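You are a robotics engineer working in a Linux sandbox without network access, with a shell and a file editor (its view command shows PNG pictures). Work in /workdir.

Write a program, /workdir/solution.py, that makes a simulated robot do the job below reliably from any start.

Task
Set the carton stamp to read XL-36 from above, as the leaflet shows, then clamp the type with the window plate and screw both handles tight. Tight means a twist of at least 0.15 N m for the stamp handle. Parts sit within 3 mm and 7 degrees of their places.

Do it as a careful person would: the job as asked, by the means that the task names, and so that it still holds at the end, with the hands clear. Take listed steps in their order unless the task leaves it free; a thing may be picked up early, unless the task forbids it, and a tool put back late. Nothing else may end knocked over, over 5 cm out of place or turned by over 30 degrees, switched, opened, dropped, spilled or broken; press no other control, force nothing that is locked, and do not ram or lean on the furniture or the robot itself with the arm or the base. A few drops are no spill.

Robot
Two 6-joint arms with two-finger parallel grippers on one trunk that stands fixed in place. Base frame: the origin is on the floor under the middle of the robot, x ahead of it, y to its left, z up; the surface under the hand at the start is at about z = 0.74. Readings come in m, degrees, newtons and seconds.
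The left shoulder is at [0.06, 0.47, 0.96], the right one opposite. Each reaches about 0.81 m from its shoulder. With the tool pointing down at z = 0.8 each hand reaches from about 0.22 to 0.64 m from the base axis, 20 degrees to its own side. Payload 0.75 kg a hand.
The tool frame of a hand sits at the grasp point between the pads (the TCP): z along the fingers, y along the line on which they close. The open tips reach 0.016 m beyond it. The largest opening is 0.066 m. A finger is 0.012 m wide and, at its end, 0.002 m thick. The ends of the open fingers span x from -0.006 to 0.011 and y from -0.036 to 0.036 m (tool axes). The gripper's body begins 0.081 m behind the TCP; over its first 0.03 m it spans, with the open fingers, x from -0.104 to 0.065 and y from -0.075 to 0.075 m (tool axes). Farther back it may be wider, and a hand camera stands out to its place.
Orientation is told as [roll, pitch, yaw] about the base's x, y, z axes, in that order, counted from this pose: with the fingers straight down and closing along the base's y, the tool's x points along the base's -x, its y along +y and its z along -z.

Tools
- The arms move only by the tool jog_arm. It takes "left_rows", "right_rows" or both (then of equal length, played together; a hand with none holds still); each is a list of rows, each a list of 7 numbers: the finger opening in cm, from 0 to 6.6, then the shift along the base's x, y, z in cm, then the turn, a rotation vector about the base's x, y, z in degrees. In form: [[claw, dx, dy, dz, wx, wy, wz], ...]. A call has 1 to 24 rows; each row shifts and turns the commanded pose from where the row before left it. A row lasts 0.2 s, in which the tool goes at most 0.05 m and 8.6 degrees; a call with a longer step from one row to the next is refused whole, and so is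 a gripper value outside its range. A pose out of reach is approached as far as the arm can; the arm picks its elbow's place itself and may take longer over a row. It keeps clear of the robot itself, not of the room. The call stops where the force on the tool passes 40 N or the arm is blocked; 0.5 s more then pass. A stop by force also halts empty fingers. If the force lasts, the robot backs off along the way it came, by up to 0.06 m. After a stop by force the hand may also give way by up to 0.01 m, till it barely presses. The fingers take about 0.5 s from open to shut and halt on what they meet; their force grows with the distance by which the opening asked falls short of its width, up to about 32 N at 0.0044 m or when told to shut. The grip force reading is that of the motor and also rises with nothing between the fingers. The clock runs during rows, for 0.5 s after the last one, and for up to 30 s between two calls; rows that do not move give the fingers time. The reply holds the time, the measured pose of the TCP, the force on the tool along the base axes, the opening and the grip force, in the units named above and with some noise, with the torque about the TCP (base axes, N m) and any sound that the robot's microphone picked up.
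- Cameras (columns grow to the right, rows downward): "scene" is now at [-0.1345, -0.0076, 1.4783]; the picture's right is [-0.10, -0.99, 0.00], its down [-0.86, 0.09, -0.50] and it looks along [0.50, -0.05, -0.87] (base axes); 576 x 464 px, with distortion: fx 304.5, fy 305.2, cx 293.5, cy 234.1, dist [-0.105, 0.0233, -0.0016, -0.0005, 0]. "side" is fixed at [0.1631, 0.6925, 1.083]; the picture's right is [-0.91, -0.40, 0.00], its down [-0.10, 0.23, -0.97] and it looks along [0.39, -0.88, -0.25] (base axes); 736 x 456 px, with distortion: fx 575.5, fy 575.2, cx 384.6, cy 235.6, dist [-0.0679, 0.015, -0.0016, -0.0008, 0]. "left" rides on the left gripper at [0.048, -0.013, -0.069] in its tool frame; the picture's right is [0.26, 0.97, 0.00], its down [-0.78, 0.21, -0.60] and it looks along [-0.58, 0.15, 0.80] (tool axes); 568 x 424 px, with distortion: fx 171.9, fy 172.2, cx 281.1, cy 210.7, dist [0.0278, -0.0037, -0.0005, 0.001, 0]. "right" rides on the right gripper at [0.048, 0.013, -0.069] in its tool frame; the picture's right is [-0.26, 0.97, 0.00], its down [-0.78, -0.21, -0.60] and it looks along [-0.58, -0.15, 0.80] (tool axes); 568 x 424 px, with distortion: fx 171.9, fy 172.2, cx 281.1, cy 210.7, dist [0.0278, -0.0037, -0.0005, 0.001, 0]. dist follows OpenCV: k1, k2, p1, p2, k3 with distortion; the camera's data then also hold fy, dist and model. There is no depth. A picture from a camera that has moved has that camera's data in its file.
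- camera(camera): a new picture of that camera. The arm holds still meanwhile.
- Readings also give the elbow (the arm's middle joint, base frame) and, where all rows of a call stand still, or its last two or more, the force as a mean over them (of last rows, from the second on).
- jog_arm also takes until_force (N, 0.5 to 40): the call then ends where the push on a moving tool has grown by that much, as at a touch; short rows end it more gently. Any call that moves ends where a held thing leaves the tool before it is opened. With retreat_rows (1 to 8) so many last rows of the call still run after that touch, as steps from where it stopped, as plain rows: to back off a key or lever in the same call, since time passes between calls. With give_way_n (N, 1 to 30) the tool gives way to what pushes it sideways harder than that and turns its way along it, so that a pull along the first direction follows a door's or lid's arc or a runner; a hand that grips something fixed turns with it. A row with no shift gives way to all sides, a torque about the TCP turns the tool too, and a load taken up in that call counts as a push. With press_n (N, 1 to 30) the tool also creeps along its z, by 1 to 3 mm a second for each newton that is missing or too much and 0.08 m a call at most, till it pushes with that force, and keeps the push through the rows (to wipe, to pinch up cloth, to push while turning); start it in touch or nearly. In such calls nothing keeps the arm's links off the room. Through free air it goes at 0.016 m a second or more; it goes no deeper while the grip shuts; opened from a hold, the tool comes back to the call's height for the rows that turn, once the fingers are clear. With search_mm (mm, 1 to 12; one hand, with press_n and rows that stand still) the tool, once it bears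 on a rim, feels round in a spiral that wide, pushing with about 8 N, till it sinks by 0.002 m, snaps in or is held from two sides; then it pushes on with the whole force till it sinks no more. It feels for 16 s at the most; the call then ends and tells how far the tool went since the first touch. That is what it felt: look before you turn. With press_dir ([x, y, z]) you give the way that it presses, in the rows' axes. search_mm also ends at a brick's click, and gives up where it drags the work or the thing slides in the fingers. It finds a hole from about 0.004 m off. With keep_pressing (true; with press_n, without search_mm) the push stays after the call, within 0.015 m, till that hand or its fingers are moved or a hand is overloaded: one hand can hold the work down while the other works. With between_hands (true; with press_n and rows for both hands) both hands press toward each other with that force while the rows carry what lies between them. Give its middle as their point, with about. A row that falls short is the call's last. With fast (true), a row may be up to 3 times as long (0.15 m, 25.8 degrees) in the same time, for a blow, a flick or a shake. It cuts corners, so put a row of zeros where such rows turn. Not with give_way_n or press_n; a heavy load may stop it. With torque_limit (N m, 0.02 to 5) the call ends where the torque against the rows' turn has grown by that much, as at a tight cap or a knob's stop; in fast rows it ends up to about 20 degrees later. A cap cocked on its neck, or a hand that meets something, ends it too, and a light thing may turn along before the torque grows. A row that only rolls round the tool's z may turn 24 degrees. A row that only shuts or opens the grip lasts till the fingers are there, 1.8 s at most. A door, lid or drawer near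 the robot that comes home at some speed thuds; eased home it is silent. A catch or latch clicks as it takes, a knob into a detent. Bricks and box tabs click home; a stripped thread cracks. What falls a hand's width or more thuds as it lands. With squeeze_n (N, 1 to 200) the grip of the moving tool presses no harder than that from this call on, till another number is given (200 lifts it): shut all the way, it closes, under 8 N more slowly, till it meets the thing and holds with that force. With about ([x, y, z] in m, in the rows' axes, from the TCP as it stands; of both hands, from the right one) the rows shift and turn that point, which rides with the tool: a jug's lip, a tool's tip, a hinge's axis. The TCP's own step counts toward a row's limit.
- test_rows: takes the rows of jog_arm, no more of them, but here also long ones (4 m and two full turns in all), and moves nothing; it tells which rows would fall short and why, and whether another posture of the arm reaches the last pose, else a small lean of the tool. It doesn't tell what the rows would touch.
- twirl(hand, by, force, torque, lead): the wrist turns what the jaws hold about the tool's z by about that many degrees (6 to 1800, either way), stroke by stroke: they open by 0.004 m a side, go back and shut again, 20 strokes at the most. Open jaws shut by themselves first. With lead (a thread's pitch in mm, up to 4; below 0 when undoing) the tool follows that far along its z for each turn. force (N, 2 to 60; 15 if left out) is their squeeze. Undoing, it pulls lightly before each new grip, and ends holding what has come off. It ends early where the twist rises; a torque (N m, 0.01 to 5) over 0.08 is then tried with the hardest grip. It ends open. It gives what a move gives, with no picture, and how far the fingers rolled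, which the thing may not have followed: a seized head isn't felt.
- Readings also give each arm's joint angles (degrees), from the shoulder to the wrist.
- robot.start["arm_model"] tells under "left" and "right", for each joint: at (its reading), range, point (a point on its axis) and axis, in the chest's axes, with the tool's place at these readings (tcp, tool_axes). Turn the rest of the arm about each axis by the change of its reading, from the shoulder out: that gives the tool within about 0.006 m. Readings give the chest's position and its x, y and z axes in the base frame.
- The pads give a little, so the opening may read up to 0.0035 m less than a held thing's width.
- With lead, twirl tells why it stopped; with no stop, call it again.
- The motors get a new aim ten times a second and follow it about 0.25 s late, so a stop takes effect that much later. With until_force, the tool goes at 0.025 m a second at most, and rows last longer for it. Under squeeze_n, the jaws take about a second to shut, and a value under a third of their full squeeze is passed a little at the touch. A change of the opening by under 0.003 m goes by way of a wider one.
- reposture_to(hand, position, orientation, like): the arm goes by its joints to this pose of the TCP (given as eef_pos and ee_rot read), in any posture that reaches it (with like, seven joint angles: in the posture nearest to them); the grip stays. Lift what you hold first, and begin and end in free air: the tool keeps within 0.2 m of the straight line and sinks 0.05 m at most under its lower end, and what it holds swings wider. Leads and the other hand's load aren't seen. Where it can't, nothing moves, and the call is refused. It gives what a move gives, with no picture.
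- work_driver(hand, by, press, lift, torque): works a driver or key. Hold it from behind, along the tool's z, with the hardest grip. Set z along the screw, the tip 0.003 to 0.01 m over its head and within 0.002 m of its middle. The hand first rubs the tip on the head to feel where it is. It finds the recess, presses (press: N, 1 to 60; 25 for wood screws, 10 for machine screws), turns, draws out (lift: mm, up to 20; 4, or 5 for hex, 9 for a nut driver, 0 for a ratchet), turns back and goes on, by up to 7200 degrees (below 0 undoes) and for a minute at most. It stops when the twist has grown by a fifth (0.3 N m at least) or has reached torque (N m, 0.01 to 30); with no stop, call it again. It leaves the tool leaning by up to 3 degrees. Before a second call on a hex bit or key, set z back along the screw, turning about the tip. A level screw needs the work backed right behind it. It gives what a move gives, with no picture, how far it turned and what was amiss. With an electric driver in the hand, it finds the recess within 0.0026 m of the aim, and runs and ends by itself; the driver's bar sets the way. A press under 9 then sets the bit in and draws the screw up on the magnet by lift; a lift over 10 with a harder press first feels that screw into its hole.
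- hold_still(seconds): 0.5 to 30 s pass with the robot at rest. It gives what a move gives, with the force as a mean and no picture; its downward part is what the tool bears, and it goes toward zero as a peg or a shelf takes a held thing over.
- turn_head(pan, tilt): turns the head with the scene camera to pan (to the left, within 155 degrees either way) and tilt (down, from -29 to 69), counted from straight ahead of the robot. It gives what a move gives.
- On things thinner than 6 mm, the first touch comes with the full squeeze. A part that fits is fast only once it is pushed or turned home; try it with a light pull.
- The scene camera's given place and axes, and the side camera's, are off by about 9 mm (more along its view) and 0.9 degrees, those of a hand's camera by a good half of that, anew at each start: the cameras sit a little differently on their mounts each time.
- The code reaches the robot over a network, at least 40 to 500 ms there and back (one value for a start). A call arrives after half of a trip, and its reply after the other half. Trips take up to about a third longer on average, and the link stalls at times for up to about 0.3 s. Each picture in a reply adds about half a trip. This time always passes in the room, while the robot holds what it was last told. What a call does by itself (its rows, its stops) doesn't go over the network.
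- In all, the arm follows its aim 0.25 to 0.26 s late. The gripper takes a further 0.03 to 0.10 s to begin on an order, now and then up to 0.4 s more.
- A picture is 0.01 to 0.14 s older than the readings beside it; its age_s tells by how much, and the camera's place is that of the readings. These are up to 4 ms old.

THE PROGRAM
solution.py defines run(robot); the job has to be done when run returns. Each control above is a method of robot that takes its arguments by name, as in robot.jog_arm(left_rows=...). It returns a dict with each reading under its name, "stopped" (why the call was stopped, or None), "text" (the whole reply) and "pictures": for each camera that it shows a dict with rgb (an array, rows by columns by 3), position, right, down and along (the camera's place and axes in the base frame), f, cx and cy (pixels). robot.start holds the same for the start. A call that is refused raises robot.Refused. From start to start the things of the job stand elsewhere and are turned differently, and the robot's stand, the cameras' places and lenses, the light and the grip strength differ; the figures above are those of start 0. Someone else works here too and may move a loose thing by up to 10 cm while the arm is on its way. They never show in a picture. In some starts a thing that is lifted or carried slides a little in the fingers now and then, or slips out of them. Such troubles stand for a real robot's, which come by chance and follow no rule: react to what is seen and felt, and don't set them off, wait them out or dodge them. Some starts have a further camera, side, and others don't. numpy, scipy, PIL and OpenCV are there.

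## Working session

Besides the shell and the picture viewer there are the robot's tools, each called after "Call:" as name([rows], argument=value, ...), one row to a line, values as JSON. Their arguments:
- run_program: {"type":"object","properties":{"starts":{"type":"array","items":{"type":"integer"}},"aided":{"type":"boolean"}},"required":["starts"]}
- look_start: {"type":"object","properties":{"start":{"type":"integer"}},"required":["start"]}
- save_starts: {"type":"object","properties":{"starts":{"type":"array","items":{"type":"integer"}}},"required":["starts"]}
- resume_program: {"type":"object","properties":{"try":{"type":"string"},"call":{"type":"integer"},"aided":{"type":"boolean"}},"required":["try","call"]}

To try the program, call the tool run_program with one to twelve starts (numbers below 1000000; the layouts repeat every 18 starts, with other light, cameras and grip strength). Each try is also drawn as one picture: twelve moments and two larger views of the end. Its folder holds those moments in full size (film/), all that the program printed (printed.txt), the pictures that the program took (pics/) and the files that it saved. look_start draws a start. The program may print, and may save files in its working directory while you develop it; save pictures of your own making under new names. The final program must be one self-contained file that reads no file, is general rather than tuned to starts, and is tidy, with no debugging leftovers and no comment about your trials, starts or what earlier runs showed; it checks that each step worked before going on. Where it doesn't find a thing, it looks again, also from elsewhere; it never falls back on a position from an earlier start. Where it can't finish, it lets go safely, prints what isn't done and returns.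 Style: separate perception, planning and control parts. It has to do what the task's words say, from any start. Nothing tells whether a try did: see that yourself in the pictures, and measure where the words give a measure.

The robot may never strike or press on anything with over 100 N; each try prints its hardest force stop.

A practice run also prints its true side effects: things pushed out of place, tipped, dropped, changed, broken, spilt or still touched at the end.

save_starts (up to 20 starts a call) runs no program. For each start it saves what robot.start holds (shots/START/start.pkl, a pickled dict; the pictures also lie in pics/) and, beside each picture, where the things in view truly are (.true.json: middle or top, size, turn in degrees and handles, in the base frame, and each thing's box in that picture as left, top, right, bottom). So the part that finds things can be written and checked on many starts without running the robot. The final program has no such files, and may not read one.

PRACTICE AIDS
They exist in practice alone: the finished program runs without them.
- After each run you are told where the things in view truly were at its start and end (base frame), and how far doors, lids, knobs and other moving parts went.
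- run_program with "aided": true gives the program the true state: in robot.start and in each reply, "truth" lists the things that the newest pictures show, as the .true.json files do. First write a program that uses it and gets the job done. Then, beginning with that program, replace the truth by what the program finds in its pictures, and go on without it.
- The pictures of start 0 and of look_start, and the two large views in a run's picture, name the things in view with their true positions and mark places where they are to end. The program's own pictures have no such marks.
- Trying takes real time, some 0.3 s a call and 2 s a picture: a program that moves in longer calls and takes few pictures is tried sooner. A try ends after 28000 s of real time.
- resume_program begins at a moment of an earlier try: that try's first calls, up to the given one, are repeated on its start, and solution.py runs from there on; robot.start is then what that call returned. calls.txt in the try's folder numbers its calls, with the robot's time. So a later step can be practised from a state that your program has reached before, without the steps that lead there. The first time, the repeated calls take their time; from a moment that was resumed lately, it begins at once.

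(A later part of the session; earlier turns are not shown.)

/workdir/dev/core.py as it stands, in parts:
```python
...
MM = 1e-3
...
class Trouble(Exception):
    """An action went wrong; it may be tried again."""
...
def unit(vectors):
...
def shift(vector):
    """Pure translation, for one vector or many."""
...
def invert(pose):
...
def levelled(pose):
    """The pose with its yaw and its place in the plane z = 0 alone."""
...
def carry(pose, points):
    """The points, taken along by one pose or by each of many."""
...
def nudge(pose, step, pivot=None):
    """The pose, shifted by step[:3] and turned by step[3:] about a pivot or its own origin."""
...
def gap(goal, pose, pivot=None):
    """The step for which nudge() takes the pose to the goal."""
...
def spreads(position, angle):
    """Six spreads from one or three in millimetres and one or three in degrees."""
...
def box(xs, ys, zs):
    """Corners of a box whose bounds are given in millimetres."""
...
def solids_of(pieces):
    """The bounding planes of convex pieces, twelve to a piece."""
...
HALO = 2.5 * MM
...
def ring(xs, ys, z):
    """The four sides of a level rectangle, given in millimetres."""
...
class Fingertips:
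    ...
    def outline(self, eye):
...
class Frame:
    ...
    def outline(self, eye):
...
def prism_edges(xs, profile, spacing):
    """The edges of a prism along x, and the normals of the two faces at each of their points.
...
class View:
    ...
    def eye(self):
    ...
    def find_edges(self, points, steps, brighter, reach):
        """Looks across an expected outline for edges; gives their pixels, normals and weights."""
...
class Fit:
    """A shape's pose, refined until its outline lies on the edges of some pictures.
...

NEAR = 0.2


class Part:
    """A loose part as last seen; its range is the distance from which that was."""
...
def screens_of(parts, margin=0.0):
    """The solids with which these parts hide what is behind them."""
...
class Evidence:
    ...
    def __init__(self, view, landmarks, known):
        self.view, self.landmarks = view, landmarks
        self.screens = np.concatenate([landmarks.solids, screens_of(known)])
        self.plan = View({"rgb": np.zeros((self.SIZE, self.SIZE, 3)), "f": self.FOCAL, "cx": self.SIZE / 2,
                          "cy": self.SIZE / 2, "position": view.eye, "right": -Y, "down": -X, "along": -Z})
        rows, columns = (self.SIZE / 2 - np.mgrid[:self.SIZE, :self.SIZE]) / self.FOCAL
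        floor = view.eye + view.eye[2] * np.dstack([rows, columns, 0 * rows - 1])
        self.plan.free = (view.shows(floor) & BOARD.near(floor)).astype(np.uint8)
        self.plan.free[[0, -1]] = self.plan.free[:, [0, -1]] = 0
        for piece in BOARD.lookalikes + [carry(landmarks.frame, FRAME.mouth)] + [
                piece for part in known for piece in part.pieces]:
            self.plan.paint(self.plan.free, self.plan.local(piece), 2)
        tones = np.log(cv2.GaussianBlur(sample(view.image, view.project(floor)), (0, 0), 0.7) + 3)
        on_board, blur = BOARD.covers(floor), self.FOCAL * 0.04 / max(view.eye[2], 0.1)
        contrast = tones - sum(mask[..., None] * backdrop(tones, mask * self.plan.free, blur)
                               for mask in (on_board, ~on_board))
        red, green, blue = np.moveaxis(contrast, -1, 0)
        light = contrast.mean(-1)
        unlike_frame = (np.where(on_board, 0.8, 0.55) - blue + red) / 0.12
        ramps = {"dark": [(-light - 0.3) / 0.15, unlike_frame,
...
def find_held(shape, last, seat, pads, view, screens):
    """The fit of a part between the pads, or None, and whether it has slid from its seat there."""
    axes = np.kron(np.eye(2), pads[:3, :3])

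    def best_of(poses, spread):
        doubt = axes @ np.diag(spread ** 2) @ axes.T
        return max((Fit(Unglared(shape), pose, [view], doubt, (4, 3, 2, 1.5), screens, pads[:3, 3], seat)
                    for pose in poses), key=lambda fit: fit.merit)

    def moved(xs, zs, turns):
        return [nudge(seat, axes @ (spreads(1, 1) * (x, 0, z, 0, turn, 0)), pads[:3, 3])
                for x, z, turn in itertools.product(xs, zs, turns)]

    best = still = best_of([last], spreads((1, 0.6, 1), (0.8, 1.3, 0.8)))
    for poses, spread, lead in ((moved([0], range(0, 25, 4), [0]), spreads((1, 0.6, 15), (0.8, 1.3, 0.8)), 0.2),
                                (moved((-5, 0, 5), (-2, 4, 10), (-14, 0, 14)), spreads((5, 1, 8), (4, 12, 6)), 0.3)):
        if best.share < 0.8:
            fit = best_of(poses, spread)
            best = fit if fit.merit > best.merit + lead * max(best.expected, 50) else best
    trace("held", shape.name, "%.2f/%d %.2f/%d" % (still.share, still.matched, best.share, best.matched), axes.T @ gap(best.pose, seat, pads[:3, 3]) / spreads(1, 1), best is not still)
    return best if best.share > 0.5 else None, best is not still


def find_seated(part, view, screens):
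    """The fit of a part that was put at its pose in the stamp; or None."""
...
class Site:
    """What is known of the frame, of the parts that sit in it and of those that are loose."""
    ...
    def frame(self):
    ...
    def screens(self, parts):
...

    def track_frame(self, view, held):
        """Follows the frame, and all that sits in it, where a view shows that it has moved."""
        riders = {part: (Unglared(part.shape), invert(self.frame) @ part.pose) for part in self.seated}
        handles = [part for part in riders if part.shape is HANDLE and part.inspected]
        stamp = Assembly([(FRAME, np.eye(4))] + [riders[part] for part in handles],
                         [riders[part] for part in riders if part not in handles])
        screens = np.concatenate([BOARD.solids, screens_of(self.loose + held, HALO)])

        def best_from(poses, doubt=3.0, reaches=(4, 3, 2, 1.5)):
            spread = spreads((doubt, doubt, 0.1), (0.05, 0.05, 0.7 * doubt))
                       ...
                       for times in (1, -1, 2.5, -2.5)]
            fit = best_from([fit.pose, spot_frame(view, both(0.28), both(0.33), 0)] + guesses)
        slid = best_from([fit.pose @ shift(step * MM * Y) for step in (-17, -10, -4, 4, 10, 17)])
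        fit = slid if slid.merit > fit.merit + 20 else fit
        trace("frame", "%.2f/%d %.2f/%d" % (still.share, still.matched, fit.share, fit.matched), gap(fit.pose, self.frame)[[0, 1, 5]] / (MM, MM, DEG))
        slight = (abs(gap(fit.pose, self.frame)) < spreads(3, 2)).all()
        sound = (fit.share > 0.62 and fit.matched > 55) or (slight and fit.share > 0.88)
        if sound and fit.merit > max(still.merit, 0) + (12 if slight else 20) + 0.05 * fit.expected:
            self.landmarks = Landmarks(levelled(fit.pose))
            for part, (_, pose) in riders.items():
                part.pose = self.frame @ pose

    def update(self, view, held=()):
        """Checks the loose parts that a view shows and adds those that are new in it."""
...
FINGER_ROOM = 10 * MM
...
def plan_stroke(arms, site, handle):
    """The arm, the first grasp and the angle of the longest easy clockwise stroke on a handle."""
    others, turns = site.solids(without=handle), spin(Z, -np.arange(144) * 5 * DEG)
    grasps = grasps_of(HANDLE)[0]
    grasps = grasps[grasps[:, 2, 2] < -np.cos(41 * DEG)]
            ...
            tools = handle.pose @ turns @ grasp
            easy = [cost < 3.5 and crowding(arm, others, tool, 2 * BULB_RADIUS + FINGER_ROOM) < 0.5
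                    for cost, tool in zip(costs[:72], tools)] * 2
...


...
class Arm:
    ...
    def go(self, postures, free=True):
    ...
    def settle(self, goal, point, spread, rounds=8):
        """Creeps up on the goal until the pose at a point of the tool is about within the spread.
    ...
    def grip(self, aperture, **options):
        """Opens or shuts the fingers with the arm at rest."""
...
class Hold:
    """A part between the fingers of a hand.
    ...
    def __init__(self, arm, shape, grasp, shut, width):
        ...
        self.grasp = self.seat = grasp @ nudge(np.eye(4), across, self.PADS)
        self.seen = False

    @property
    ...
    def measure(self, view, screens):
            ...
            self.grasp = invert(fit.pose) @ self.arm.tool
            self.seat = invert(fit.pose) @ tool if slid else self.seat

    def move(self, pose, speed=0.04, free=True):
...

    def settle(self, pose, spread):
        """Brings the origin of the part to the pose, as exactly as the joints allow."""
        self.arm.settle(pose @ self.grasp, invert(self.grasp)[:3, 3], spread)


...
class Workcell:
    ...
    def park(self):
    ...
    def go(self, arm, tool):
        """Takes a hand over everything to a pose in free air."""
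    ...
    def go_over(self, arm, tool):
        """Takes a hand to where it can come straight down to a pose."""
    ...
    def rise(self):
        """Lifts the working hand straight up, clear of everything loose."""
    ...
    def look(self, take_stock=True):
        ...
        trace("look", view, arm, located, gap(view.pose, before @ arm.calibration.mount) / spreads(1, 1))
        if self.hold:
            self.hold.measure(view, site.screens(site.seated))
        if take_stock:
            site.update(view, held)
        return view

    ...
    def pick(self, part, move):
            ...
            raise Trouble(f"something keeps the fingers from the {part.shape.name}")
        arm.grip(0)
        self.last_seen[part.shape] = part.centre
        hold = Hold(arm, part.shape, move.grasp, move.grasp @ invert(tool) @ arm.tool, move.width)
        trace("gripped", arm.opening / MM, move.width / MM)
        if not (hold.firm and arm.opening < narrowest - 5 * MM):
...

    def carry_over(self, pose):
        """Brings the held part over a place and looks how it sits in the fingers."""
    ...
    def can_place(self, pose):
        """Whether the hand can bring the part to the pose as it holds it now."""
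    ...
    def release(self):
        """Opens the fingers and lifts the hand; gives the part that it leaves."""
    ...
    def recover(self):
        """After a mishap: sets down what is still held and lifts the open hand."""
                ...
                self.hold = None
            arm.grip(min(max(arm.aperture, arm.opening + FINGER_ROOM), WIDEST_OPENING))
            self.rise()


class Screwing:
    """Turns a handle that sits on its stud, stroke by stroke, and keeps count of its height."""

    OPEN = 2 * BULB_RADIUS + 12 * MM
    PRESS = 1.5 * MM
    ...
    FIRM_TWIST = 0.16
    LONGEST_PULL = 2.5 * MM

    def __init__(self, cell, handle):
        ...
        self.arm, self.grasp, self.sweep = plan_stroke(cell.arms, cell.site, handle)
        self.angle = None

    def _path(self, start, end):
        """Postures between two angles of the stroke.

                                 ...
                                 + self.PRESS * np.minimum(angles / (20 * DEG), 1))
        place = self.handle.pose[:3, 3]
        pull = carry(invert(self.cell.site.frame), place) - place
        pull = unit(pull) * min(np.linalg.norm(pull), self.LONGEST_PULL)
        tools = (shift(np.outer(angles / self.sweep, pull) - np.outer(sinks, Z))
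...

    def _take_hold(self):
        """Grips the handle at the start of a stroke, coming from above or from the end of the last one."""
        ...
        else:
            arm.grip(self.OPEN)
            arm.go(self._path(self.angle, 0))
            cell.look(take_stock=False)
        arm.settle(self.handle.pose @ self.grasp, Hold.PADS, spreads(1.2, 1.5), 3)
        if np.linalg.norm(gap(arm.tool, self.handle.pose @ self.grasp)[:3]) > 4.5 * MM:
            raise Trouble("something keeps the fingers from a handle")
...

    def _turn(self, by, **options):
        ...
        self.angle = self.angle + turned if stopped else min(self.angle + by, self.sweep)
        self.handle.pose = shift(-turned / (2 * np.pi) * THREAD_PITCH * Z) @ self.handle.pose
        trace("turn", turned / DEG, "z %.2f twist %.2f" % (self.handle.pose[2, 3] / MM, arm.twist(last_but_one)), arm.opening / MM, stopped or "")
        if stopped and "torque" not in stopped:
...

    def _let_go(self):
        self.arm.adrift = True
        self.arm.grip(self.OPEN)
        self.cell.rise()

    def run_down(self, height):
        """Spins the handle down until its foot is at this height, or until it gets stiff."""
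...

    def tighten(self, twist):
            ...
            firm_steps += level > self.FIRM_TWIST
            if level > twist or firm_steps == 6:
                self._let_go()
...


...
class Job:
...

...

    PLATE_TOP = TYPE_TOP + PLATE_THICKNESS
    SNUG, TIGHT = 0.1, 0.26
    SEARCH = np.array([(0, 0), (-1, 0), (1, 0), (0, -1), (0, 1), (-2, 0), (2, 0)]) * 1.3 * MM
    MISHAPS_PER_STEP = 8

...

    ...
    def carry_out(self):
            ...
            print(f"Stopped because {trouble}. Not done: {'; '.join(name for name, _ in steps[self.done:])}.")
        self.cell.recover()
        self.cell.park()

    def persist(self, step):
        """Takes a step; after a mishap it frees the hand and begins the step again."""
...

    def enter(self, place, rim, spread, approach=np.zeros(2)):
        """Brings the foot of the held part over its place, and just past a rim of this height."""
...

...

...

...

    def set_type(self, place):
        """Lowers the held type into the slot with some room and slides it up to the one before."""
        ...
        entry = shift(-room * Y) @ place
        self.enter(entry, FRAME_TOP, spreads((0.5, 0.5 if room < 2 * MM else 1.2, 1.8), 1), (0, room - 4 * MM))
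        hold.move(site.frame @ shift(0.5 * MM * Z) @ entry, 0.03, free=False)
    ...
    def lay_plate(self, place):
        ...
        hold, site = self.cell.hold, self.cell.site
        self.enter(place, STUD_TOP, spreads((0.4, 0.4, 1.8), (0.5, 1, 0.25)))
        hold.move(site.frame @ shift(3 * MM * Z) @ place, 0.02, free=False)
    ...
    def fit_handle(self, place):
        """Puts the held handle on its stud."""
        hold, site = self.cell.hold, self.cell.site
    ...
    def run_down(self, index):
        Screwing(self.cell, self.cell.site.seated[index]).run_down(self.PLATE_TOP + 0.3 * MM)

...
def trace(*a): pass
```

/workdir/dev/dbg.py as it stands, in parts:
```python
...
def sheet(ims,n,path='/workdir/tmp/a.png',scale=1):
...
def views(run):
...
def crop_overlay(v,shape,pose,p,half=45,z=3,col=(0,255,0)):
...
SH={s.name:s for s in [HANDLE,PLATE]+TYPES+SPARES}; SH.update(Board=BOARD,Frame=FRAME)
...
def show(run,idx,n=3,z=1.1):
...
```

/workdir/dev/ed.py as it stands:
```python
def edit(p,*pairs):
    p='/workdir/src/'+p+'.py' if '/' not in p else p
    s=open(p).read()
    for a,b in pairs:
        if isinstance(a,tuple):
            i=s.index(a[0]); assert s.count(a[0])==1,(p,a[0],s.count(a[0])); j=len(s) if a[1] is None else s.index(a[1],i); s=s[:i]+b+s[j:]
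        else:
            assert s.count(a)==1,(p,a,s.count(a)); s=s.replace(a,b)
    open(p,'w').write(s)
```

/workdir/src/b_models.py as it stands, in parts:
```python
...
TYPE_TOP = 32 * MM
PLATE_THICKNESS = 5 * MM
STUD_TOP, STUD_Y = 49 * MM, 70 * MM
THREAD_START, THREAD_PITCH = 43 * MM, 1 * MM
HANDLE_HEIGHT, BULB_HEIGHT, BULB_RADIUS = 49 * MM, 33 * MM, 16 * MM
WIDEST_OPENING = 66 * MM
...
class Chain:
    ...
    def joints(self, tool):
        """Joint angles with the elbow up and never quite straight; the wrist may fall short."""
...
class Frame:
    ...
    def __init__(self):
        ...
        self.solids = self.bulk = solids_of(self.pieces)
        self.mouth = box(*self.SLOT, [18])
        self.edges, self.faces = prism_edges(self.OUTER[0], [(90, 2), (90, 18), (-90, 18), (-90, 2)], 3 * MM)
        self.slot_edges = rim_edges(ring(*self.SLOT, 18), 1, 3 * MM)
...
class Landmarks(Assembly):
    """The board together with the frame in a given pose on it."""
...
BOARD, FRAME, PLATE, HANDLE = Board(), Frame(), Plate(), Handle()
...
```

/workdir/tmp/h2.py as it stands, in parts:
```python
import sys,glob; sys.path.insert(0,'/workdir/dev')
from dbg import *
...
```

```bash
cd /workdir; cat > tmp/e.py <<'E'
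import sys; sys.path.insert(0,'/workdir/dev')
from ed import edit
edit('d_parts',
(('    best = still = best_of([last]','    trace("held"'),'''    still = best_of([last], FIRM_SEAT)
    if still.share < 0.85:
        still = best_of([still.pose] + moved((-2, 0, 2), (-2, 2), (-3, 3)), FIRM_SEAT)
    best = still
    for poses, spread in ((moved([0], range(4, 25, 4), [0]), FIRM_SEAT + spreads((0, 0, 15), 0)),
                          (moved((-5, 0, 5), (-2, 4, 10), (-14, 0, 14)), spreads((5, 1, 8), (4, 12, 6)))):
        if best.share < 0.75:
            fit = best_of(poses, spread)
            far = np.linalg.norm(gap(fit.pose, seat, pads[:3, 3]) / spreads(6, 5)) > 1
            best = fit if far and fit.share > 0.75 and fit.merit > best.merit + 15 else best
'''),
('NEAR = 0.2\n','NEAR = 0.2\nFIRM_SEAT = spreads((1, 0.7, 1), (1, 1.3, 1))\n'))
E
python tmp/e.py && python build.py && python tmp/h2.py 025 026; cat > tmp/h3.py <<'E'
import sys,glob; sys.path.insert(0,'/workdir/dev')
from dbg import *
ims=[]
for a in sys.argv[1:]:
    run,idx=a.split(':'); st,V=views(run+'/')
    for i in map(int,idx.split(',')):
        v=V[i]; n,p=v.d['held']; s=SH[n]; c=carry(p,s.centre)
        ims.append(crop_overlay(v,s,p,c,half=60,z=3)); cv2.putText(ims[-1],f'{run[9:]} {i}',(4,16),0,.6,(0,255,255),2)
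sheet(ims,3)
E
python tmp/h3.py 026_start3:20 026_start7:59 026_start1:4
```

```text
025_start0
025_start2
026_start1 4X[-0.3 -0.2  2.5]S 0.40/37 0.87/85
026_start17 436none
026_start3 203[ 2.7 -1.2  0.9]
026_start5 11-[-1.4 -0.5  2. ]S 0.70/24 0.98/33 64h[-2.7 -0.2  6.6]S 0.67/24 0.91/33 65h[-2.7 -0.3  7. ] 66h[-2.5  0.3  6.7] 67h[-2.6 -0.1  6.8] 97h[-0.9  0.5  2.5]
026_start7
026_start8 13X[-1.1  0.9  1.7] 22L[ 1.2 -0.4 -2.1] 363[ 0.4  0.1 -2.2] 456[ 0.3  0.1 -0.4]S 0.74/61 0.87/69
dark 137 [-0.3, -0.07, 0.19, 0.93] [0.57, 0.4, 0.72, 0.07]
grey 25 [-0.17, 0.18, -0.27, 0.95] [0.39, 0.3, 0.35, 0.03]
orange 70 [-0.36, 0.24, 0.45, 0.86] [0.69, 0.37, 1.7, 0.09]
```

View /workdir/tmp/a.png

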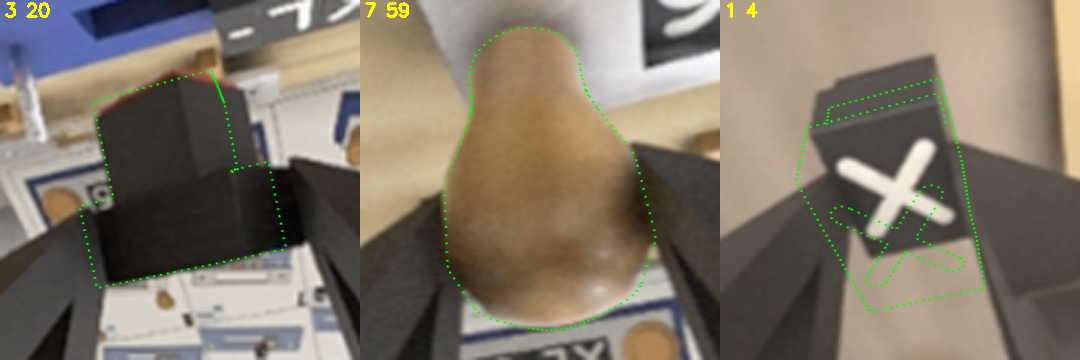

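```bash
cd /workdir; cat > tmp/e.py <<'E'
import sys; sys.path.insert(0,'/workdir/dev')
from ed import edit
edit('d_parts',
('''        for piece in BOARD.lookalikes + [carry(landmarks.frame, FRAME.mouth)] + [
                piece for part in known for piece in part.pieces]:
''','''        for piece in BOARD.lookalikes + [piece for part in known for piece in part.pieces]:
'''),
('''    def track_frame(self, view, held):''','''    def move_frame(self, pose):
        """Takes the frame, with all that sits in it, to be at this pose on the board."""
        motion, self.landmarks = levelled(pose) @ invert(self.frame), Landmarks(levelled(pose))
        for part in self.seated:
            part.pose = motion @ part.pose

    def drag_frame(self, stud, step):
        """Takes a stud to have been dragged by a step, with the other one trailing."""
        arm = (2 * (stud - self.frame[:3, 3]) * (1, 1, 0))
        self.move_frame(nudge(self.frame, np.r_[step, np.cross(arm, step) / (arm @ arm)], stud))

    def track_frame(self, view, held):'''),
('''        """Follows the frame, and all that sits in it, where a view shows that it has moved."""''','''        """Follows the frame where a view shows that it has moved."""'''),
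('''            self.landmarks = Landmarks(levelled(fit.pose))
            for part, (_, pose) in riders.items():
                part.pose = self.frame @ pose
''','''            self.move_frame(fit.pose)
'''))
edit('b_models',('''        self.mouth = box(*self.SLOT, [18])
''',''))
edit('f_planner',('easy = [cost < 3.5 and','easy = [cost < 2.2 and'))
edit('g_control',
('''        self.seen = False
''','''        self.seen = self.slid = False
'''),
('''            self.seat = invert(fit.pose) @ tool if slid else self.seat
''','''        if slid:
            self.seat, self.slid = invert(fit.pose) @ tool, True
'''))
edit('h_workcell',
('LONGEST_PULL = 2.5 * MM','LONGEST_PULL = 4 * MM'),
('''        self.angle = None

''','''        self.angle = self.hold = None

    def _way_home(self, foot):
        """The step that takes the handle's foot from here back to where its stud stood at first."""
        return (carry(invert(self.cell.site.frame), self.handle.pose[:3, 3]) - foot) * (1, 1, 0)

'''),
('''        place = self.handle.pose[:3, 3]
        pull = carry(invert(self.cell.site.frame), place) - place
''','''        pull = self._way_home(self.handle.pose[:3, 3])
'''),
('''    def _take_hold(self):''','''    def _open(self, slack):
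        """Opens the fingers, after drawing the handle back if the frame has wandered beyond the slack."""
        arm, hold = self.arm, self.hold
        step = self._way_home(hold.part.pose[:3, 3])
        if np.linalg.norm(step) > slack:
            bias, goal = arm.bias, shift(step) @ hold.part.pose
            hold.move(goal, 0.01)
            hold.settle(goal, spreads((0.8, 0.8, 3), 3), 4)
            trace("drawn", step / MM, self._way_home(hold.part.pose[:3, 3]) / MM)
            arm.bias, arm.lean = bias, np.zeros(6)
            arm.go(arm.joints[None], free=False)
            foot = self.handle.pose[:3, 3]
            self.cell.site.drag_frame(foot, (hold.part.pose[:3, 3] - foot) * (1, 1, 0))
        arm.grip(self.OPEN)

    def _take_hold(self):'''),
('''            arm.grip(self.OPEN)
            arm.go(self._path(self.angle, 0))
''','''            self._open(5 * MM)
            arm.go(self._path(self.angle, 0))
'''),
('spreads(1.2, 1.5), 3)\n        if np.linalg.norm(gap(arm.tool, self.handle.pose @ self.grasp)[:3]) > 4.5 * MM:','spreads((1.2, 1.2, 1.6), 1.5), 5)\n        if np.linalg.norm(gap(arm.tool, self.handle.pose @ self.grasp)[:3]) > 4.5 * MM:'),
('''        arm.grip(0)
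        self.angle = 0
''','''        arm.grip(0)
        self.angle = 0
        self.hold = Hold(arm, HANDLE, self.grasp, invert(self.handle.pose) @ arm.tool, 2 * BULB_RADIUS)
'''),
('''        self.handle.pose = shift(-turned / (2 * np.pi) * THREAD_PITCH * Z) @ self.handle.pose
''','''        sunk = min(turned / (2 * np.pi) * THREAD_PITCH, self.handle.pose[2, 3] - PLATE_TOP + THREAD_PITCH / 2)
        self.handle.pose = shift(-sunk * Z) @ self.handle.pose
'''),
('''        self.arm.adrift = True
        self.arm.grip(self.OPEN)
        self.cell.rise()
''','''        if self.hold:
            self._open(1.5 * MM)
            self.arm.adrift = True
            self.cell.rise()
'''),
('if level > twist or firm_steps == 6:','if level > twist or reading > twist + 0.12 or firm_steps == 6:'),
)
edit('b_models',('PLATE_THICKNESS = 5 * MM\n','PLATE_TOP = 37 * MM\n'))
edit('g_control',('''    def settle(self, pose, spread):
        """Brings the origin of the part to the pose, as exactly as the joints allow."""
        self.arm.settle(pose @ self.grasp, invert(self.grasp)[:3, 3], spread)''','''    def settle(self, pose, spread, rounds=8):
        """Brings the origin of the part to the pose, as exactly as the joints allow."""
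        self.arm.settle(pose @ self.grasp, invert(self.grasp)[:3, 3], spread, rounds)'''))
edit('i_job',
('''    PLATE_TOP = TYPE_TOP + PLATE_THICKNESS
    SNUG, TIGHT = 0.1, 0.26
    SEARCH = np.array([(0, 0), (-1, 0), (1, 0), (0, -1), (0, 1), (-2, 0), (2, 0)]) * 1.3 * MM
''','''    SNUG, TIGHT = 0.1, 0.31
    SEARCH = np.array([(0, 0), (-1, 0), (1, 0), (0, -1), (0, 1), (-2, 0), (2, 0)]) * 1.3 * MM
'''),
('self.PLATE_TOP','PLATE_TOP'),
('''        self.cell.recover()
        self.cell.park()

''','''        try:
            self.persist(self.cell.stand_clear)
        except self.setbacks as trouble:
            print(f"The hands are not clear because {trouble}.")

'''),
(('    def enter(','    def set_type'),'''    def enter(self, place, rim, spread, offsets, approach=np.zeros(2)):
        """Brings the foot of the held part just past a rim of this height, trying some offsets from its place."""
        cell, hold = self.cell, self.cell.hold

        def at(height, offset):
            return cell.site.frame @ shift(np.r_[offset, height - place[2, 3]]) @ place

        def check_hold():
            trusted = hold.seen and not (hold.slid and hold.shape is HANDLE)
            if not (trusted and cell.can_place(at(max(place[2, 3], rim - 14 * MM), approach))):
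                raise Trouble(f"the {hold.shape.name} sits badly in the fingers")

        cell.carry_over(at(place[2, 3], approach))
        check_hold()
        hold.move(at(rim + 5 * MM, approach), 0.05)
        cell.look(take_stock=False)
        for offset in offsets:
            check_hold()
            hold.settle(at(rim + 3 * MM, offset), spread)
            trace("aligned", gap(hold.part.pose, at(rim + 3 * MM, offset)) / spreads(1, 1))
            hold.move(at(rim - 5.5 * MM, offset), 0.012, free=False)
            trace("lowered", gap(hold.part.pose, at(rim, 0 * offset)) / spreads(1, 1))
            cell.look(take_stock=False)
            check_hold()
            foot = hold.shape.corners[hold.shape.corners[:, 2] == 0]
            trace("foot", carry(hold.part.pose, foot)[:, 2].max() / MM - rim / MM)
            if carry(hold.part.pose, foot)[:, 2].max() < rim - 2.2 * MM:
                return
            hold.move(at(rim + 4 * MM, offset), 0.02)
        raise Trouble(f"the {hold.shape.name} does not go in")

    def accept(self, place, slack):
        """Lets go of the held part and checks with a look, or a second one, that it sits in its place."""
        cell, site = self.cell, self.cell.site
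        part, fit = cell.release(), None
        part.pose = site.frame @ place
        site.seated.append(part)
        for look in (partial(cell.look, take_stock=False), partial(cell.look_at, part.centre, 0.13)):
            view = look()
            fit = view and find_seated(part, view, site.screens(site.seated[:-1])) or fit
            if fit and (abs(gap(fit.pose, part.pose, part.centre)) < slack).all():
                part.pose, part.inspected = part.pose if part.shape is HANDLE else fit.pose, True
                return
        site.seated.pop()
        if fit:
            part.pose, part.inspected, part.visited = fit.pose, True, True
            site.loose.append(part)
        raise Trouble(f"the {part.shape.name} is not in its place")

'''),
('1.8), 1), (0, room - 4 * MM))','1.8), 1), self.SEARCH,\n                   (0, room - 4 * MM))'),
('(0.5, 1, 0.25)))','(0.5, 1, 0.25)), self.SEARCH)'),
(('        """Puts the held handle on its stud."""','    def run_down'),'''        """Puts the held handle on its stud; it lets go only if the thread is felt to bear it."""
        hold, site = self.cell.hold, self.cell.site
        backward = (invert(site.frame) @ site.frame @ place @ hold.grasp)[:2, 2]
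        backward = -unit(backward)
        offsets = self.SEARCH @ np.array([backward, backward[::-1] * (-1, 1)])
        self.enter(place, STUD_TOP, spreads((0.4, 0.4, 1.8), (1.2, 1.2, 5)), offsets)
        hold.move(site.frame @ shift(-5 * MM * Z) @ place, 0.012, free=False)
        trace("handle down", gap(hold.part.pose, site.frame @ place) / spreads(1, 1))
        if abs(hold.part.pose[2, 3] - THREAD_START) > 3 * MM:
            raise Trouble("the handle is not on its stud")
        hold.arm.go(hold.arm.joints[None], free=False)
        self.accept(shift(place[:3, 3]), spreads((2.5, 2.5, 3), (8, 8, 180)))

'''),
('''        backward = (invert(site.frame) @ site.frame @ place @ hold.grasp)[:2, 2]
        backward = -unit(backward)
''','''        backward = -unit((place @ hold.grasp)[:2, 2])
'''))
edit('h_workcell',
('''class Screwing:''','''class Screwing:'''),
('''            arm.grip(min(max(arm.aperture, arm.opening + FINGER_ROOM), WIDEST_OPENING))
            self.rise()
''','''            arm.grip(min(max(arm.aperture, arm.opening + FINGER_ROOM), WIDEST_OPENING))
            self.rise()

    def stand_clear(self):
        """Leaves both hands empty and parked."""
        self.recover()
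        self.park()
'''))
E
python tmp/e.py && python build.py && grep -n "PLATE_THICKNESS" src/*.py; cat tmp/d3.py | head -30
```

```text
import sys; sys.path.insert(0,'dev')
from dbg import *
from multiprocessing import Pool
V=[v for v in survey() if 'thing' in v.d]
plate=shift([.12,-.07,.01])
def one(i):
    v=V[i]; th=v.d['thing']; sh=shape_of(th['name']); c=np.array(th['centre'])-v.d['O']
    t=time.time(); e=Evidence(v,BOARD.lookalikes+([] if sh is PLATE else [carry(plate,p) for p in PLATE.pieces]),BOARD.solids); t1=time.time()
    p=e.recognise([q for q in SHAPES if q.colour==sh.colour],e.plan.on_level(e._pixels(c),.012)[0]+[.005,-.005,0]); t2=time.time()
    f=e.finds[0]; f2=[g for g in e.finds if g[2] is not f[2] or abs(gap(g[3],f[3])[3:]).max()>.3]
    yaw=np.degrees(np.arctan2(f[3][1,0],f[3][0,0])); tilt=np.degrees(np.arccos(f[3][2,2]))
    s=f"{i:2d} {sh.name:6s}>{f[2].name:6s}{'ok' if p else 'NO'} d{(carry(f[3],f[2].centre)-c)/MM} yaw{(yaw-th['yaw']+90)%180-90:6.1f} tilt{tilt:3.0f}/{th['tilt']:2d} sh{f[4]:.2f} vis{f[5]:.2f} edge{f[6]:.2f}"+(f" 2nd {f2[0][2].name} {f2[0][0]/f[0]:.2f}" if f2 else '')+f" t{t1-t:.1f}+{t2-t1:.1f}"
    return s,crop_overlay(v,f[2],f[3],c,half=45 if sh is not PLATE else 135,z=2 if sh is not PLATE else 2/3)
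if __name__=='__main__':
    cv2.setNumThreads(1)
    R=Pool(2).map(one,range(len(V)))
    print('\n'.join(r[0] for r in R)); sheet([r[1] for r in R],8)
```

```bash
cd /workdir; cat > tmp/e.py <<'E'
import sys; sys.path.insert(0,'/workdir/dev')
from ed import edit
edit('i_job',
('''        def check_hold():
            trusted''','''        def check_hold():
            cell.look(take_stock=False)
            trusted'''),
('''        cell.carry_over(at(place[2, 3], approach))
        check_hold()
        hold.move(at(rim + 5 * MM, approach), 0.05)
        cell.look(take_stock=False)
        for offset in offsets:
            check_hold()
''','''        cell.go_over(hold.arm, at(place[2, 3], approach) @ hold.grasp)
        check_hold()
        hold.move(at(rim + 5 * MM, approach), 0.05)
        check_hold()
        for offset in offsets:
'''),
('''            cell.look(take_stock=False)
            check_hold()
''','''            check_hold()
'''))
edit('h_workcell',
(('    def carry_over(','    def can_place'),''),
('''            self.carry_over(pose)
''','''            self.go_over(hold.arm, pose @ hold.grasp)
            self.look()
'''))
E
python tmp/e.py && python build.py && cat > tmp/u1.py <<'E'
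import sys,glob; sys.path.insert(0,'/workdir/dev')
from dbg import *
from multiprocessing import Pool
np.set_printoptions(precision=0)
def one(d):
    cv2.setNumThreads(1)
    r=d.split('/')[-1]; st,V=views(r+'/'); y0=[t for t in st['truth'] if t['name']=='stamp board'][0]['centre'][1]; O=np.array([.52,y0,.751]); out=[]; t0=time.time(); n=0
    for i,v in enumerate(V):
        d=v.d
        if any(a=='plate' for a,_ in d['seated']) or np.linalg.norm(v.eye)>.35: continue
        s=Site(shift(O)); s.landmarks=Landmarks(d['frame']); s.seated=[Part(SH[a],p) for a,p in d['seated']]; s.loose=[Part(SH[a],p,g) for a,p,g in d['loose']]
        for p in s.seated: p.inspected=True
        held=[Part(SH[d['held'][0]],d['held'][1])] if d['held'] else []
        old=list(s.loose); s.update(v,held); n+=1
        for p in s.loose:
            if p not in old and min(np.linalg.norm(np.array(t['centre'])-O-p.centre) for t in v.truth if 'stamp frame' not in t['name'])>.008: out.append(f"{i}:{p.shape.name}{p.centre/MM}{'S' if p.stands else ''}")
    return r,n,'%.1fs'%((time.time()-t0)/n),*out
if __name__=='__main__':
    for o in Pool(2).map(one,[d for p in sys.argv[1:] for d in sorted(glob.glob(f'/workdir/runs/{p}*'))]): print(*o)
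E
python tmp/u1.py 026
```

```text
026_start1 64 1.7s 8:-[  8. -23.  24.] 9:X[ 9.  1. 34.] 10:X[14. 11. 29.] 11:L[ 0. 13. 16.] 22:3[  8. -10.  34.] 23:L[ 13. -11.  27.] 24:6[13. -8. 28.] 25:L[  1. -16.  16.]S 26:L[  0. -18.  15.] 28:-[ -2. -10.  16.] 37:-[-1. 21. 24.] 41:plate[129. -70.  13.]S 55:-[-1.  5. 24.] 57:-[ -0. -17.  16.] 69:-[ -4. -12.  16.]S 69:-[ 1. 22. 24.]
026_start17 55 1.0s 2:L[  1. -23.  15.] 3:X[12. -4. 29.] 4:6[13. -4. 28.] 5:L[ 1. 13. 15.] 8:-[ 2.  1. 16.] 13:6[ 13. -10.  28.] 14:L[13. -9. 27.] 15:3[  0. -22.  16.] 20:-[ -0. -21.  16.] 22:3[  1. -23.  16.] 48:6[  3. -35.  33.]
026_start3 41 0.8s 2:-[ 13. -11.  34.]S 3:X[13.  0. 29.] 4:L[  1. -12.  16.] 5:3[ 1. -2. 16.] 9:L[  2. -16.  16.] 10:-[  0. -15.  16.] 11:3[  0. -18.  16.] 16:6[ 8. -8. 34.] 17:3[  1. -23.  16.]
026_start5 54 1.6s 2:-[ 12. -24.  34.]S 3:X[13.  1. 29.] 4:3[13.  2. 27.] 5:L[ 0.  9. 16.] 14:-[-300. -384.   -5.] 14:-[ -1. -31.  16.] 27:6[ 12. -18.  28.] 28:6[ 13. -17.  28.] 29:-[  1. -11.  15.] 31:-[ -14. -352.    5.] 31:3[ 10. -23.  27.] 32:3[ 12. -19.  27.] 33:6[  8. -20.  34.] 34:3[  0. -28.  16.] 36:3[  9. -34.  34.] 37:3[  8. -34.  34.] 38:-[ 16. -37.  34.]S 39:6[ -1. -30.  16.]
026_start7 43 1.2s 1:-[-140.  117.    6.] 2:L[  1. -17.  16.]S 3:3[  1. -11.  16.] 4:L[ 1. -8. 16.] 5:L[ 1. 13. 15.] 8:3[-1. -3. 16.] 8:3[ -1. -31.  16.] 9:L[ -1. -15.  16.] 10:L[ -1. -20.  16.] 11:3[ -1. -17.  16.] 17:-[ 4. -8. 16.] 24:3[  1. -20.  16.] 25:3[  1. -22.  16.]
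026_start8 50 0.8s 0:L[124. 293.   5.] 12:L[  0. -27.  16.] 13:L[  1. -19.  16.] 14:L[149.  62.   9.] 14:L[  1. -17.  16.] 15:3[ 1.  8. 16.] 15:3[  1. -24.  16.] 21:3[ 10. -20.  27.] 22:6[ 14. -13.  28.] 23:3[ 14. -13.  27.] 24:3[ -0. -13.  15.] 26:6[ 11. -26.  28.] 27:6[ 13. -27.  28.] 28:-[  8. -28.  24.] 29:6[ -1. -29.  16.] 32:-[ -3. -30.  16.]S
```

```bash
cd /workdir; cat > tmp/e.py <<'E'
import sys; sys.path.insert(0,'/workdir/dev')
from ed import edit
edit('d_parts',
('''        for piece in BOARD.lookalikes + [piece for part in known for piece in part.pieces]:
''','''        hidden = BOARD.lookalikes + [carry(landmarks.frame, FRAME.mouth)]
        for piece in hidden + [piece for part in known for piece in part.pieces]:
'''))
edit('b_models',('''        self.solids = self.bulk = solids_of(self.pieces)
        self.edges, self.faces''','''        self.solids = self.bulk = solids_of(self.pieces)
        self.mouth = box(*self.SLOT, [18])
        self.edges, self.faces'''))
E
python tmp/e.py && python build.py && python tmp/u1.py 026; cat > tmp/f5.py <<'E'
import sys,glob; sys.path.insert(0,'/workdir/dev')
from dbg import *
from multiprocessing import Pool
np.set_printoptions(precision=1)
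# tracker replay: keeps its own frame estimate through the run
def one(d):
    cv2.setNumThreads(1)
    r=d.split('/')[-1]; st,V=views(r+'/'); y0=[t for t in st['truth'] if t['name']=='stamp board'][0]['centre'][1]; O=np.array([.52,y0,.751]); out=[]; G=np.eye(4); n=0; E=[]
    for i,v in enumerate(V):
        d=v.d; s=Site(shift(O)); s.landmarks=Landmarks(G); s.seated=[Part(SH[a],G@invert(d['frame'])@p) for a,p in d['seated']]; s.loose=[Part(SH[a],p,g) for a,p,g in d['loose']]
        for p in s.seated: p.inspected=True
        held=[Part(SH[d['held'][0]],d['held'][1])] if d['held'] else []
        s.track_frame(v,held); n+=not np.allclose(s.frame,G); G=s.frame
        t=[t for t in v.truth if t['name']=='stamp frame']
        if t:
            e=np.r_[(G[:2,3]+O[:2]-t[0]['centre'][:2])/MM,np.degrees(np.arctan2(G[1,0],G[0,0]))-t[0]['yaw']-90]; E.append(e)
            if abs(e).max()>1.6: out.append(f'{i}{e}')
    return r,'moves',n,np.std(E,0),len(out),*out[:6]
if __name__=='__main__':
    for o in Pool(2).map(one,[d for p in sys.argv[1:] for d in sorted(glob.glob(f'/workdir/runs/{p}*'))]): print(*o)
E
python tmp/f5.py 025 026
```

```text
026_start1 64 0.9s 41:plate[129. -70.  13.]S
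026_start17 55 0.4s
026_start3 41 0.3s
026_start5 54 0.9s 14:-[-300. -384.   -5.] 31:-[ -14. -352.    5.]
026_start7 43 0.4s 1:-[-140.  117.    6.]
026_start8 50 0.3s 0:L[124. 293.   5.] 14:L[149.  62.   9.]
025_start0 moves 22 [0.5 0.3 0.3] 3 88[ 1.7 -0.   0.2] 107[-1.8  0.9 -0.5] 108[ 0.3  1.7 -0.4]
025_start2 moves 32 [0.5 0.3 0.2] 1 88[-1.7  0.5 -0.3]
026_start1 moves 5 [0.2 0.2 0.1] 0
026_start17 moves 31 [0.5 0.3 0.3] 3 110[-1.7  1.  -0.7] 111[-1.7  1.  -0.7] 112[-1.7  1.  -0.7]
026_start3 moves 16 [0.5 0.4 0.2] 0
026_start5 moves 16 [1.  0.4 0.1] 8 23[ 3.  -0.  -0.1] 24[4.5 0.  0. ] 25[ 3.   0.1 -0. ] 78[ 5.7  0.5 -0.1] 79[ 5.7  0.5 -0.1] 100[ 1.   2.1 -0.2]
026_start7 moves 21 [0.5 0.3 0.3] 2 78[1.8 1.2 0.8] 79[1.8 1.2 0.8]
026_start8 moves 21 [0.4 0.2 0.2] 0
```

```bash
cd /workdir; cat > tmp/f6.py <<'E'
import sys,glob; sys.path.insert(0,'/workdir/dev')
from dbg import *
np.set_printoptions(precision=1)
st,V=views('026_start5/'); y0=[t for t in st['truth'] if t['name']=='stamp board'][0]['centre'][1]; O=np.array([.52,y0,.751]); G=np.eye(4)
for i in (21,22,23,24,25,26):
    v=V[i]; d=v.d; s=Site(shift(O)); s.landmarks=Landmarks(G); s.seated=[Part(SH[a],G@invert(d['frame'])@p) for a,p in d['seated']]; s.loose=[Part(SH[a],p,g) for a,p,g in d['loose']]
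    T=[]; core.trace=lambda *a:T.append(a)
    s.track_frame(v,[Part(SH[d['held'][0]],d['held'][1])] if d['held'] else []); G=s.frame
    print(i,d['n'],d['ok'],T,[(np.array(t['centre'])-O)*1000 for t in v.truth if t['name']=='stamp frame'],d['frame'][:2,3]/MM)
show('026_start5/',[22,23,24],3,.75)
E
python tmp/f6.py; grep -n "^ *\(9[0-9]\|10[0-9]\|11[0-5]\) " runs/026_start5/trace.txt | cut -c4-120 | head -14
```

```text
21 84 True [] [array([ 0.,  0., 24.])] [0. 0.]
22 90 True [('frame', '0.88/76 0.90/77', array([0., 0., 0.]))] [array([ 0.,  0., 24.])] [0. 0.]
23 97 True [('frame', '0.70/61 0.84/66', array([ 3., -0., -0.]))] [array([ 0.,  0., 24.])] [0. 0.]
24 99 True [('frame', '0.80/111 0.80/111', array([0.1, 0. , 0.1]))] [array([ 0.,  0., 24.])] [0. 0.]
25 101 True [('frame', '0.73/63 0.71/61', array([0.1, 0. , 0. ]))] [array([ 0.,  0., 24.])] [0. 0.]
26 108 True [] [array([ 0.,  0., 24.])] [0. 0.]
  90   193 frame 0.82/94 0.79/93 [-0.3  0.3  0. ]
  90   193 look 22 l True [ 0.6 -1.   0.7  0.   0.2  0. ]
  90   193 held L 0.85/71 0.83/68 [-1.2 -0.6  0.9 -0.2 -0.5 -0.2] [-1.6 -0.6  1.9 -0.4 -0.1 -0.3] False
  92   198 set down [ 1.2 -0.8 -0.7 -0.1 -0.2 -0. ]
  94   201 move L right True [-68.9  29.3  16. ] True [ 0.  16.1  0. ]
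  97   209 frame 0.68/59 0.84/68 [ 3.  -0.1 -0. ]
  97   209 look 23 r True [0.3 0.2 0.2 0.  0.1 0. ]
  99   213 frame 0.83/125 0.83/125 [ 0.  -0.1  0.1]
  99   213 look 24 r True [ 0.2  0.1  0.2 -0.   0.   0.1]
  99   213 move L right True [-68.8  30.5  15.9] True [ 0.  16.1  0. ]
 101   217 frame 0.74/64 0.74/64 [0.1 0.1 0. ]
 101   217 look 25 r True [ 0.1 -0.2 -0.3  0.   0.  -0. ]
 104   223 at grasp [ 0.4  0.5 -0.4  0.7  0.1  0.3]
 105   224 gripped 31.1 32.0
```

View /workdir/tmp/a.png

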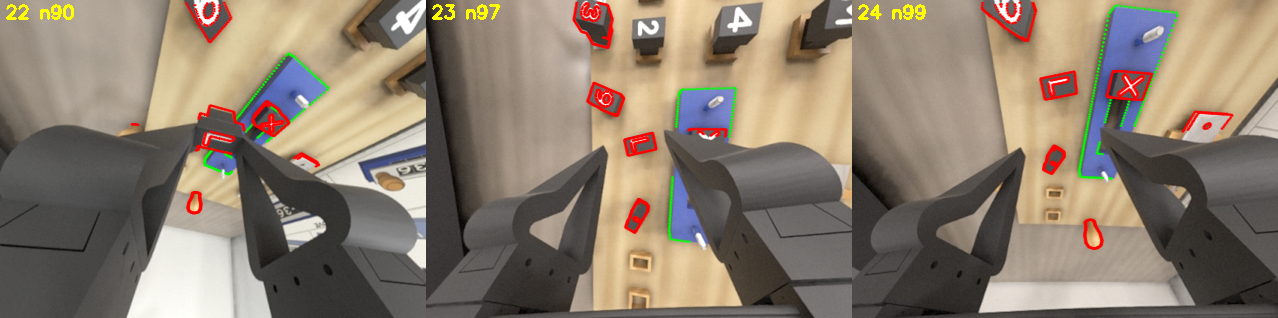

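```bash
cd /workdir; cp dev/core.py tmp/core_old.py; cat > tmp/e.py <<'E'
import sys; sys.path.insert(0,'/workdir/dev')
from ed import edit
edit('b_models',
(('class Outline:','def ring('),'''class Outline:
    """Points on the edges of a thing, each with the step to the next one.

    Where a point's brighter side is known, brightness is judged by its tint: weights of red, green and blue.
    """

    WHITE, ALL_BUT_BLUE = np.ones(3) / np.sqrt(3), np.array([1.2, 0, -0.35])

    def __init__(self, points, steps, brighter=0.0, tints=WHITE):
        self.points, self.steps, self.brighter, self.tints = np.broadcast_arrays(points, steps, brighter, tints)

    @classmethod
    def along(cls, segments, spacing, brighter=None):
        points, steps, owners = [], [], []
        for index, (start, end) in enumerate(np.array(segments, float)):
            count = max(1, round(np.linalg.norm(end - start) / spacing))
            points.extend(start + np.outer(np.arange(count) + 0.5, end - start) / count)
            steps.extend([(end - start) / count] * count)
            owners.extend([index] * count)
        return cls(np.array(points), np.array(steps), 0.0 if brighter is None else np.array(brighter)[owners])

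    @property
    def fields(self):
        return self.points, self.steps, self.brighter, self.tints

    def __getitem__(self, chosen):
        return Outline(*(field[chosen] for field in self.fields))

    def __add__(self, other):
        return Outline(*(np.vstack(pair) for pair in zip(self.fields, other.fields)))

    def carried(self, pose):
        turn = pose[:3, :3].T
        return Outline(carry(pose, self.points), self.steps @ turn, self.brighter @ turn, self.tints)


'''),
('''        self.edges, self.faces = prism_edges(self.OUTER[0], [(90, 2), (90, 18), (-90, 18), (-90, 2)], 3 * MM)
''','''        edges, self.faces = prism_edges(self.OUTER[0], [(90, 2), (90, 18), (-90, 18), (-90, 2)], 3 * MM)
        self.edges = Outline(edges.points, edges.steps, self.faces.sum(1), Outline.ALL_BUT_BLUE)
'''))
edit('c_vision',
('''    def find_edges(self, points, steps, brighter, reach):
        """Looks across an expected outline for edges; gives their pixels, normals and weights."""
''','''    def find_edges(self, outline, reach):
        """Looks across an expected outline for edges; gives their pixels, normals and weights."""
        points, steps, brighter, tints = outline.fields
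'''),
('change.sum(-1) * polarity[:, None] / np.sqrt(3))','(change * tints[:, None]).sum(-1) * polarity[:, None])'),
('''        rotation = self.pose[:3, :3].T
        return (view, outline.points) + view.find_edges(
            carry(self.pose, outline.points), outline.steps @ rotation, outline.brighter @ rotation, reach)
''','''        return (view, outline.points) + view.find_edges(outline.carried(self.pose), reach)
'''))
E
python tmp/e.py && python build.py && cat > tmp/f7.py <<'E'
import sys,glob; sys.path.insert(0,'/workdir/dev'); sys.path.insert(0,'/workdir/tmp')
from dbg import *
import core_old as old
from multiprocessing import Pool
np.set_printoptions(precision=2)
def one(d):
    cv2.setNumThreads(1)
    r=d.split('/')[-1]; st,V=views(r+'/'); R=[]
    for i,v in enumerate(V):
        d=v.d
        if any(a=='plate' for a,_ in d['seated']) or (d['held'] and d['held'][0]=='plate'): break
        parts=[Part(SH[a],p) for a,p in d['seated']]+[Part(SH[a],p) for a,p,g in d['loose']]+([Part(SH[d['held'][0]],d['held'][1])] if d['held'] else [])
        scr=screens_of(parts,HALO); b=Fit(BOARD,np.eye(4),[v],spreads(.7,.15),(2,1.5),np.concatenate([scr,FRAME.solids]),v.eye); v.pose=invert(b.pose)@v.pose
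        scr=np.concatenate([scr,BOARD.solids]); row=[]
        for m in (old,core):
            v.__class__=m.View
            f=m.Fit(m.FRAME,np.eye(4),[v],spreads((3,3,.1),(.05,.05,2)),(4,3,2,1.5),scr); s=m.Fit(m.FRAME,np.eye(4),[v],spreads(.02,.02),(1.5,),scr)
            row+=[s.share,f.expected,*(gap(f.pose,np.eye(4))/spreads(1,1))[[0,1,5]]]
        if row[1]>40: R.append(row)
    R=np.array(R)
    return r[4:],len(R),*[f"| share {R[:,k].mean():.2f} min {R[:,k].min():.2f} mean {R[:,k+2:k+5].mean(0)} sd {R[:,k+2:k+5].std(0)}" for k in (0,5)]
if __name__=='__main__':
    for o in Pool(2).map(one,[d for p in sys.argv[1:] for d in sorted(glob.glob(f'/workdir/runs/{p}*'))]): print(*o)
E
python tmp/f7.py 025 026
```

```text
start0 43 | share 0.95 min 0.81 mean [ 0.01 -0.03  0.02] sd [0.12 0.16 0.06] | share 0.80 min 0.37 mean [ 0.01 -0.21  0.01] sd [0.2  0.26 0.09]
start2 34 | share 0.96 min 0.59 mean [ 0.07  0.09 -0.  ] sd [0.18 0.21 0.1 ] | share 0.88 min 0.34 mean [ 0.1  -0.03  0.03] sd [0.35 0.32 0.24]
start1 43 | share 0.91 min 0.71 mean [ 0.15  0.01 -0.04] sd [0.27 0.36 0.13] | share 0.84 min 0.05 mean [ 0.13 -0.1  -0.05] sd [0.35 0.44 0.19]
start17 44 | share 0.95 min 0.46 mean [0.03 0.03 0.01] sd [0.18 0.24 0.06] | share 0.78 min 0.03 mean [ 0.04 -0.15 -0.  ] sd [0.31 0.37 0.14]
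start3 34 | share 0.97 min 0.74 mean [0.08 0.1  0.02] sd [0.19 0.17 0.07] | share 0.85 min 0.10 mean [ 0.08 -0.03 -0.  ] sd [0.27 0.34 0.08]
start5 44 | share 0.90 min 0.32 mean [0.12 0.06 0.05] sd [0.47 0.28 0.13] | share 0.81 min 0.45 mean [ 0.11 -0.17  0.09] sd [0.26 0.43 0.23]
start7 36 | share 0.95 min 0.82 mean [0.03 0.04 0.02] sd [0.17 0.29 0.1 ] | share 0.85 min 0.44 mean [ 0.02 -0.04  0.03] sd [0.19 0.39 0.1 ]
start8 32 | share 0.97 min 0.84 mean [0.04 0.05 0.03] sd [0.19 0.26 0.08] | share 0.91 min 0.61 mean [ 0.03 -0.1   0.03] sd [0.2  0.33 0.08]
```

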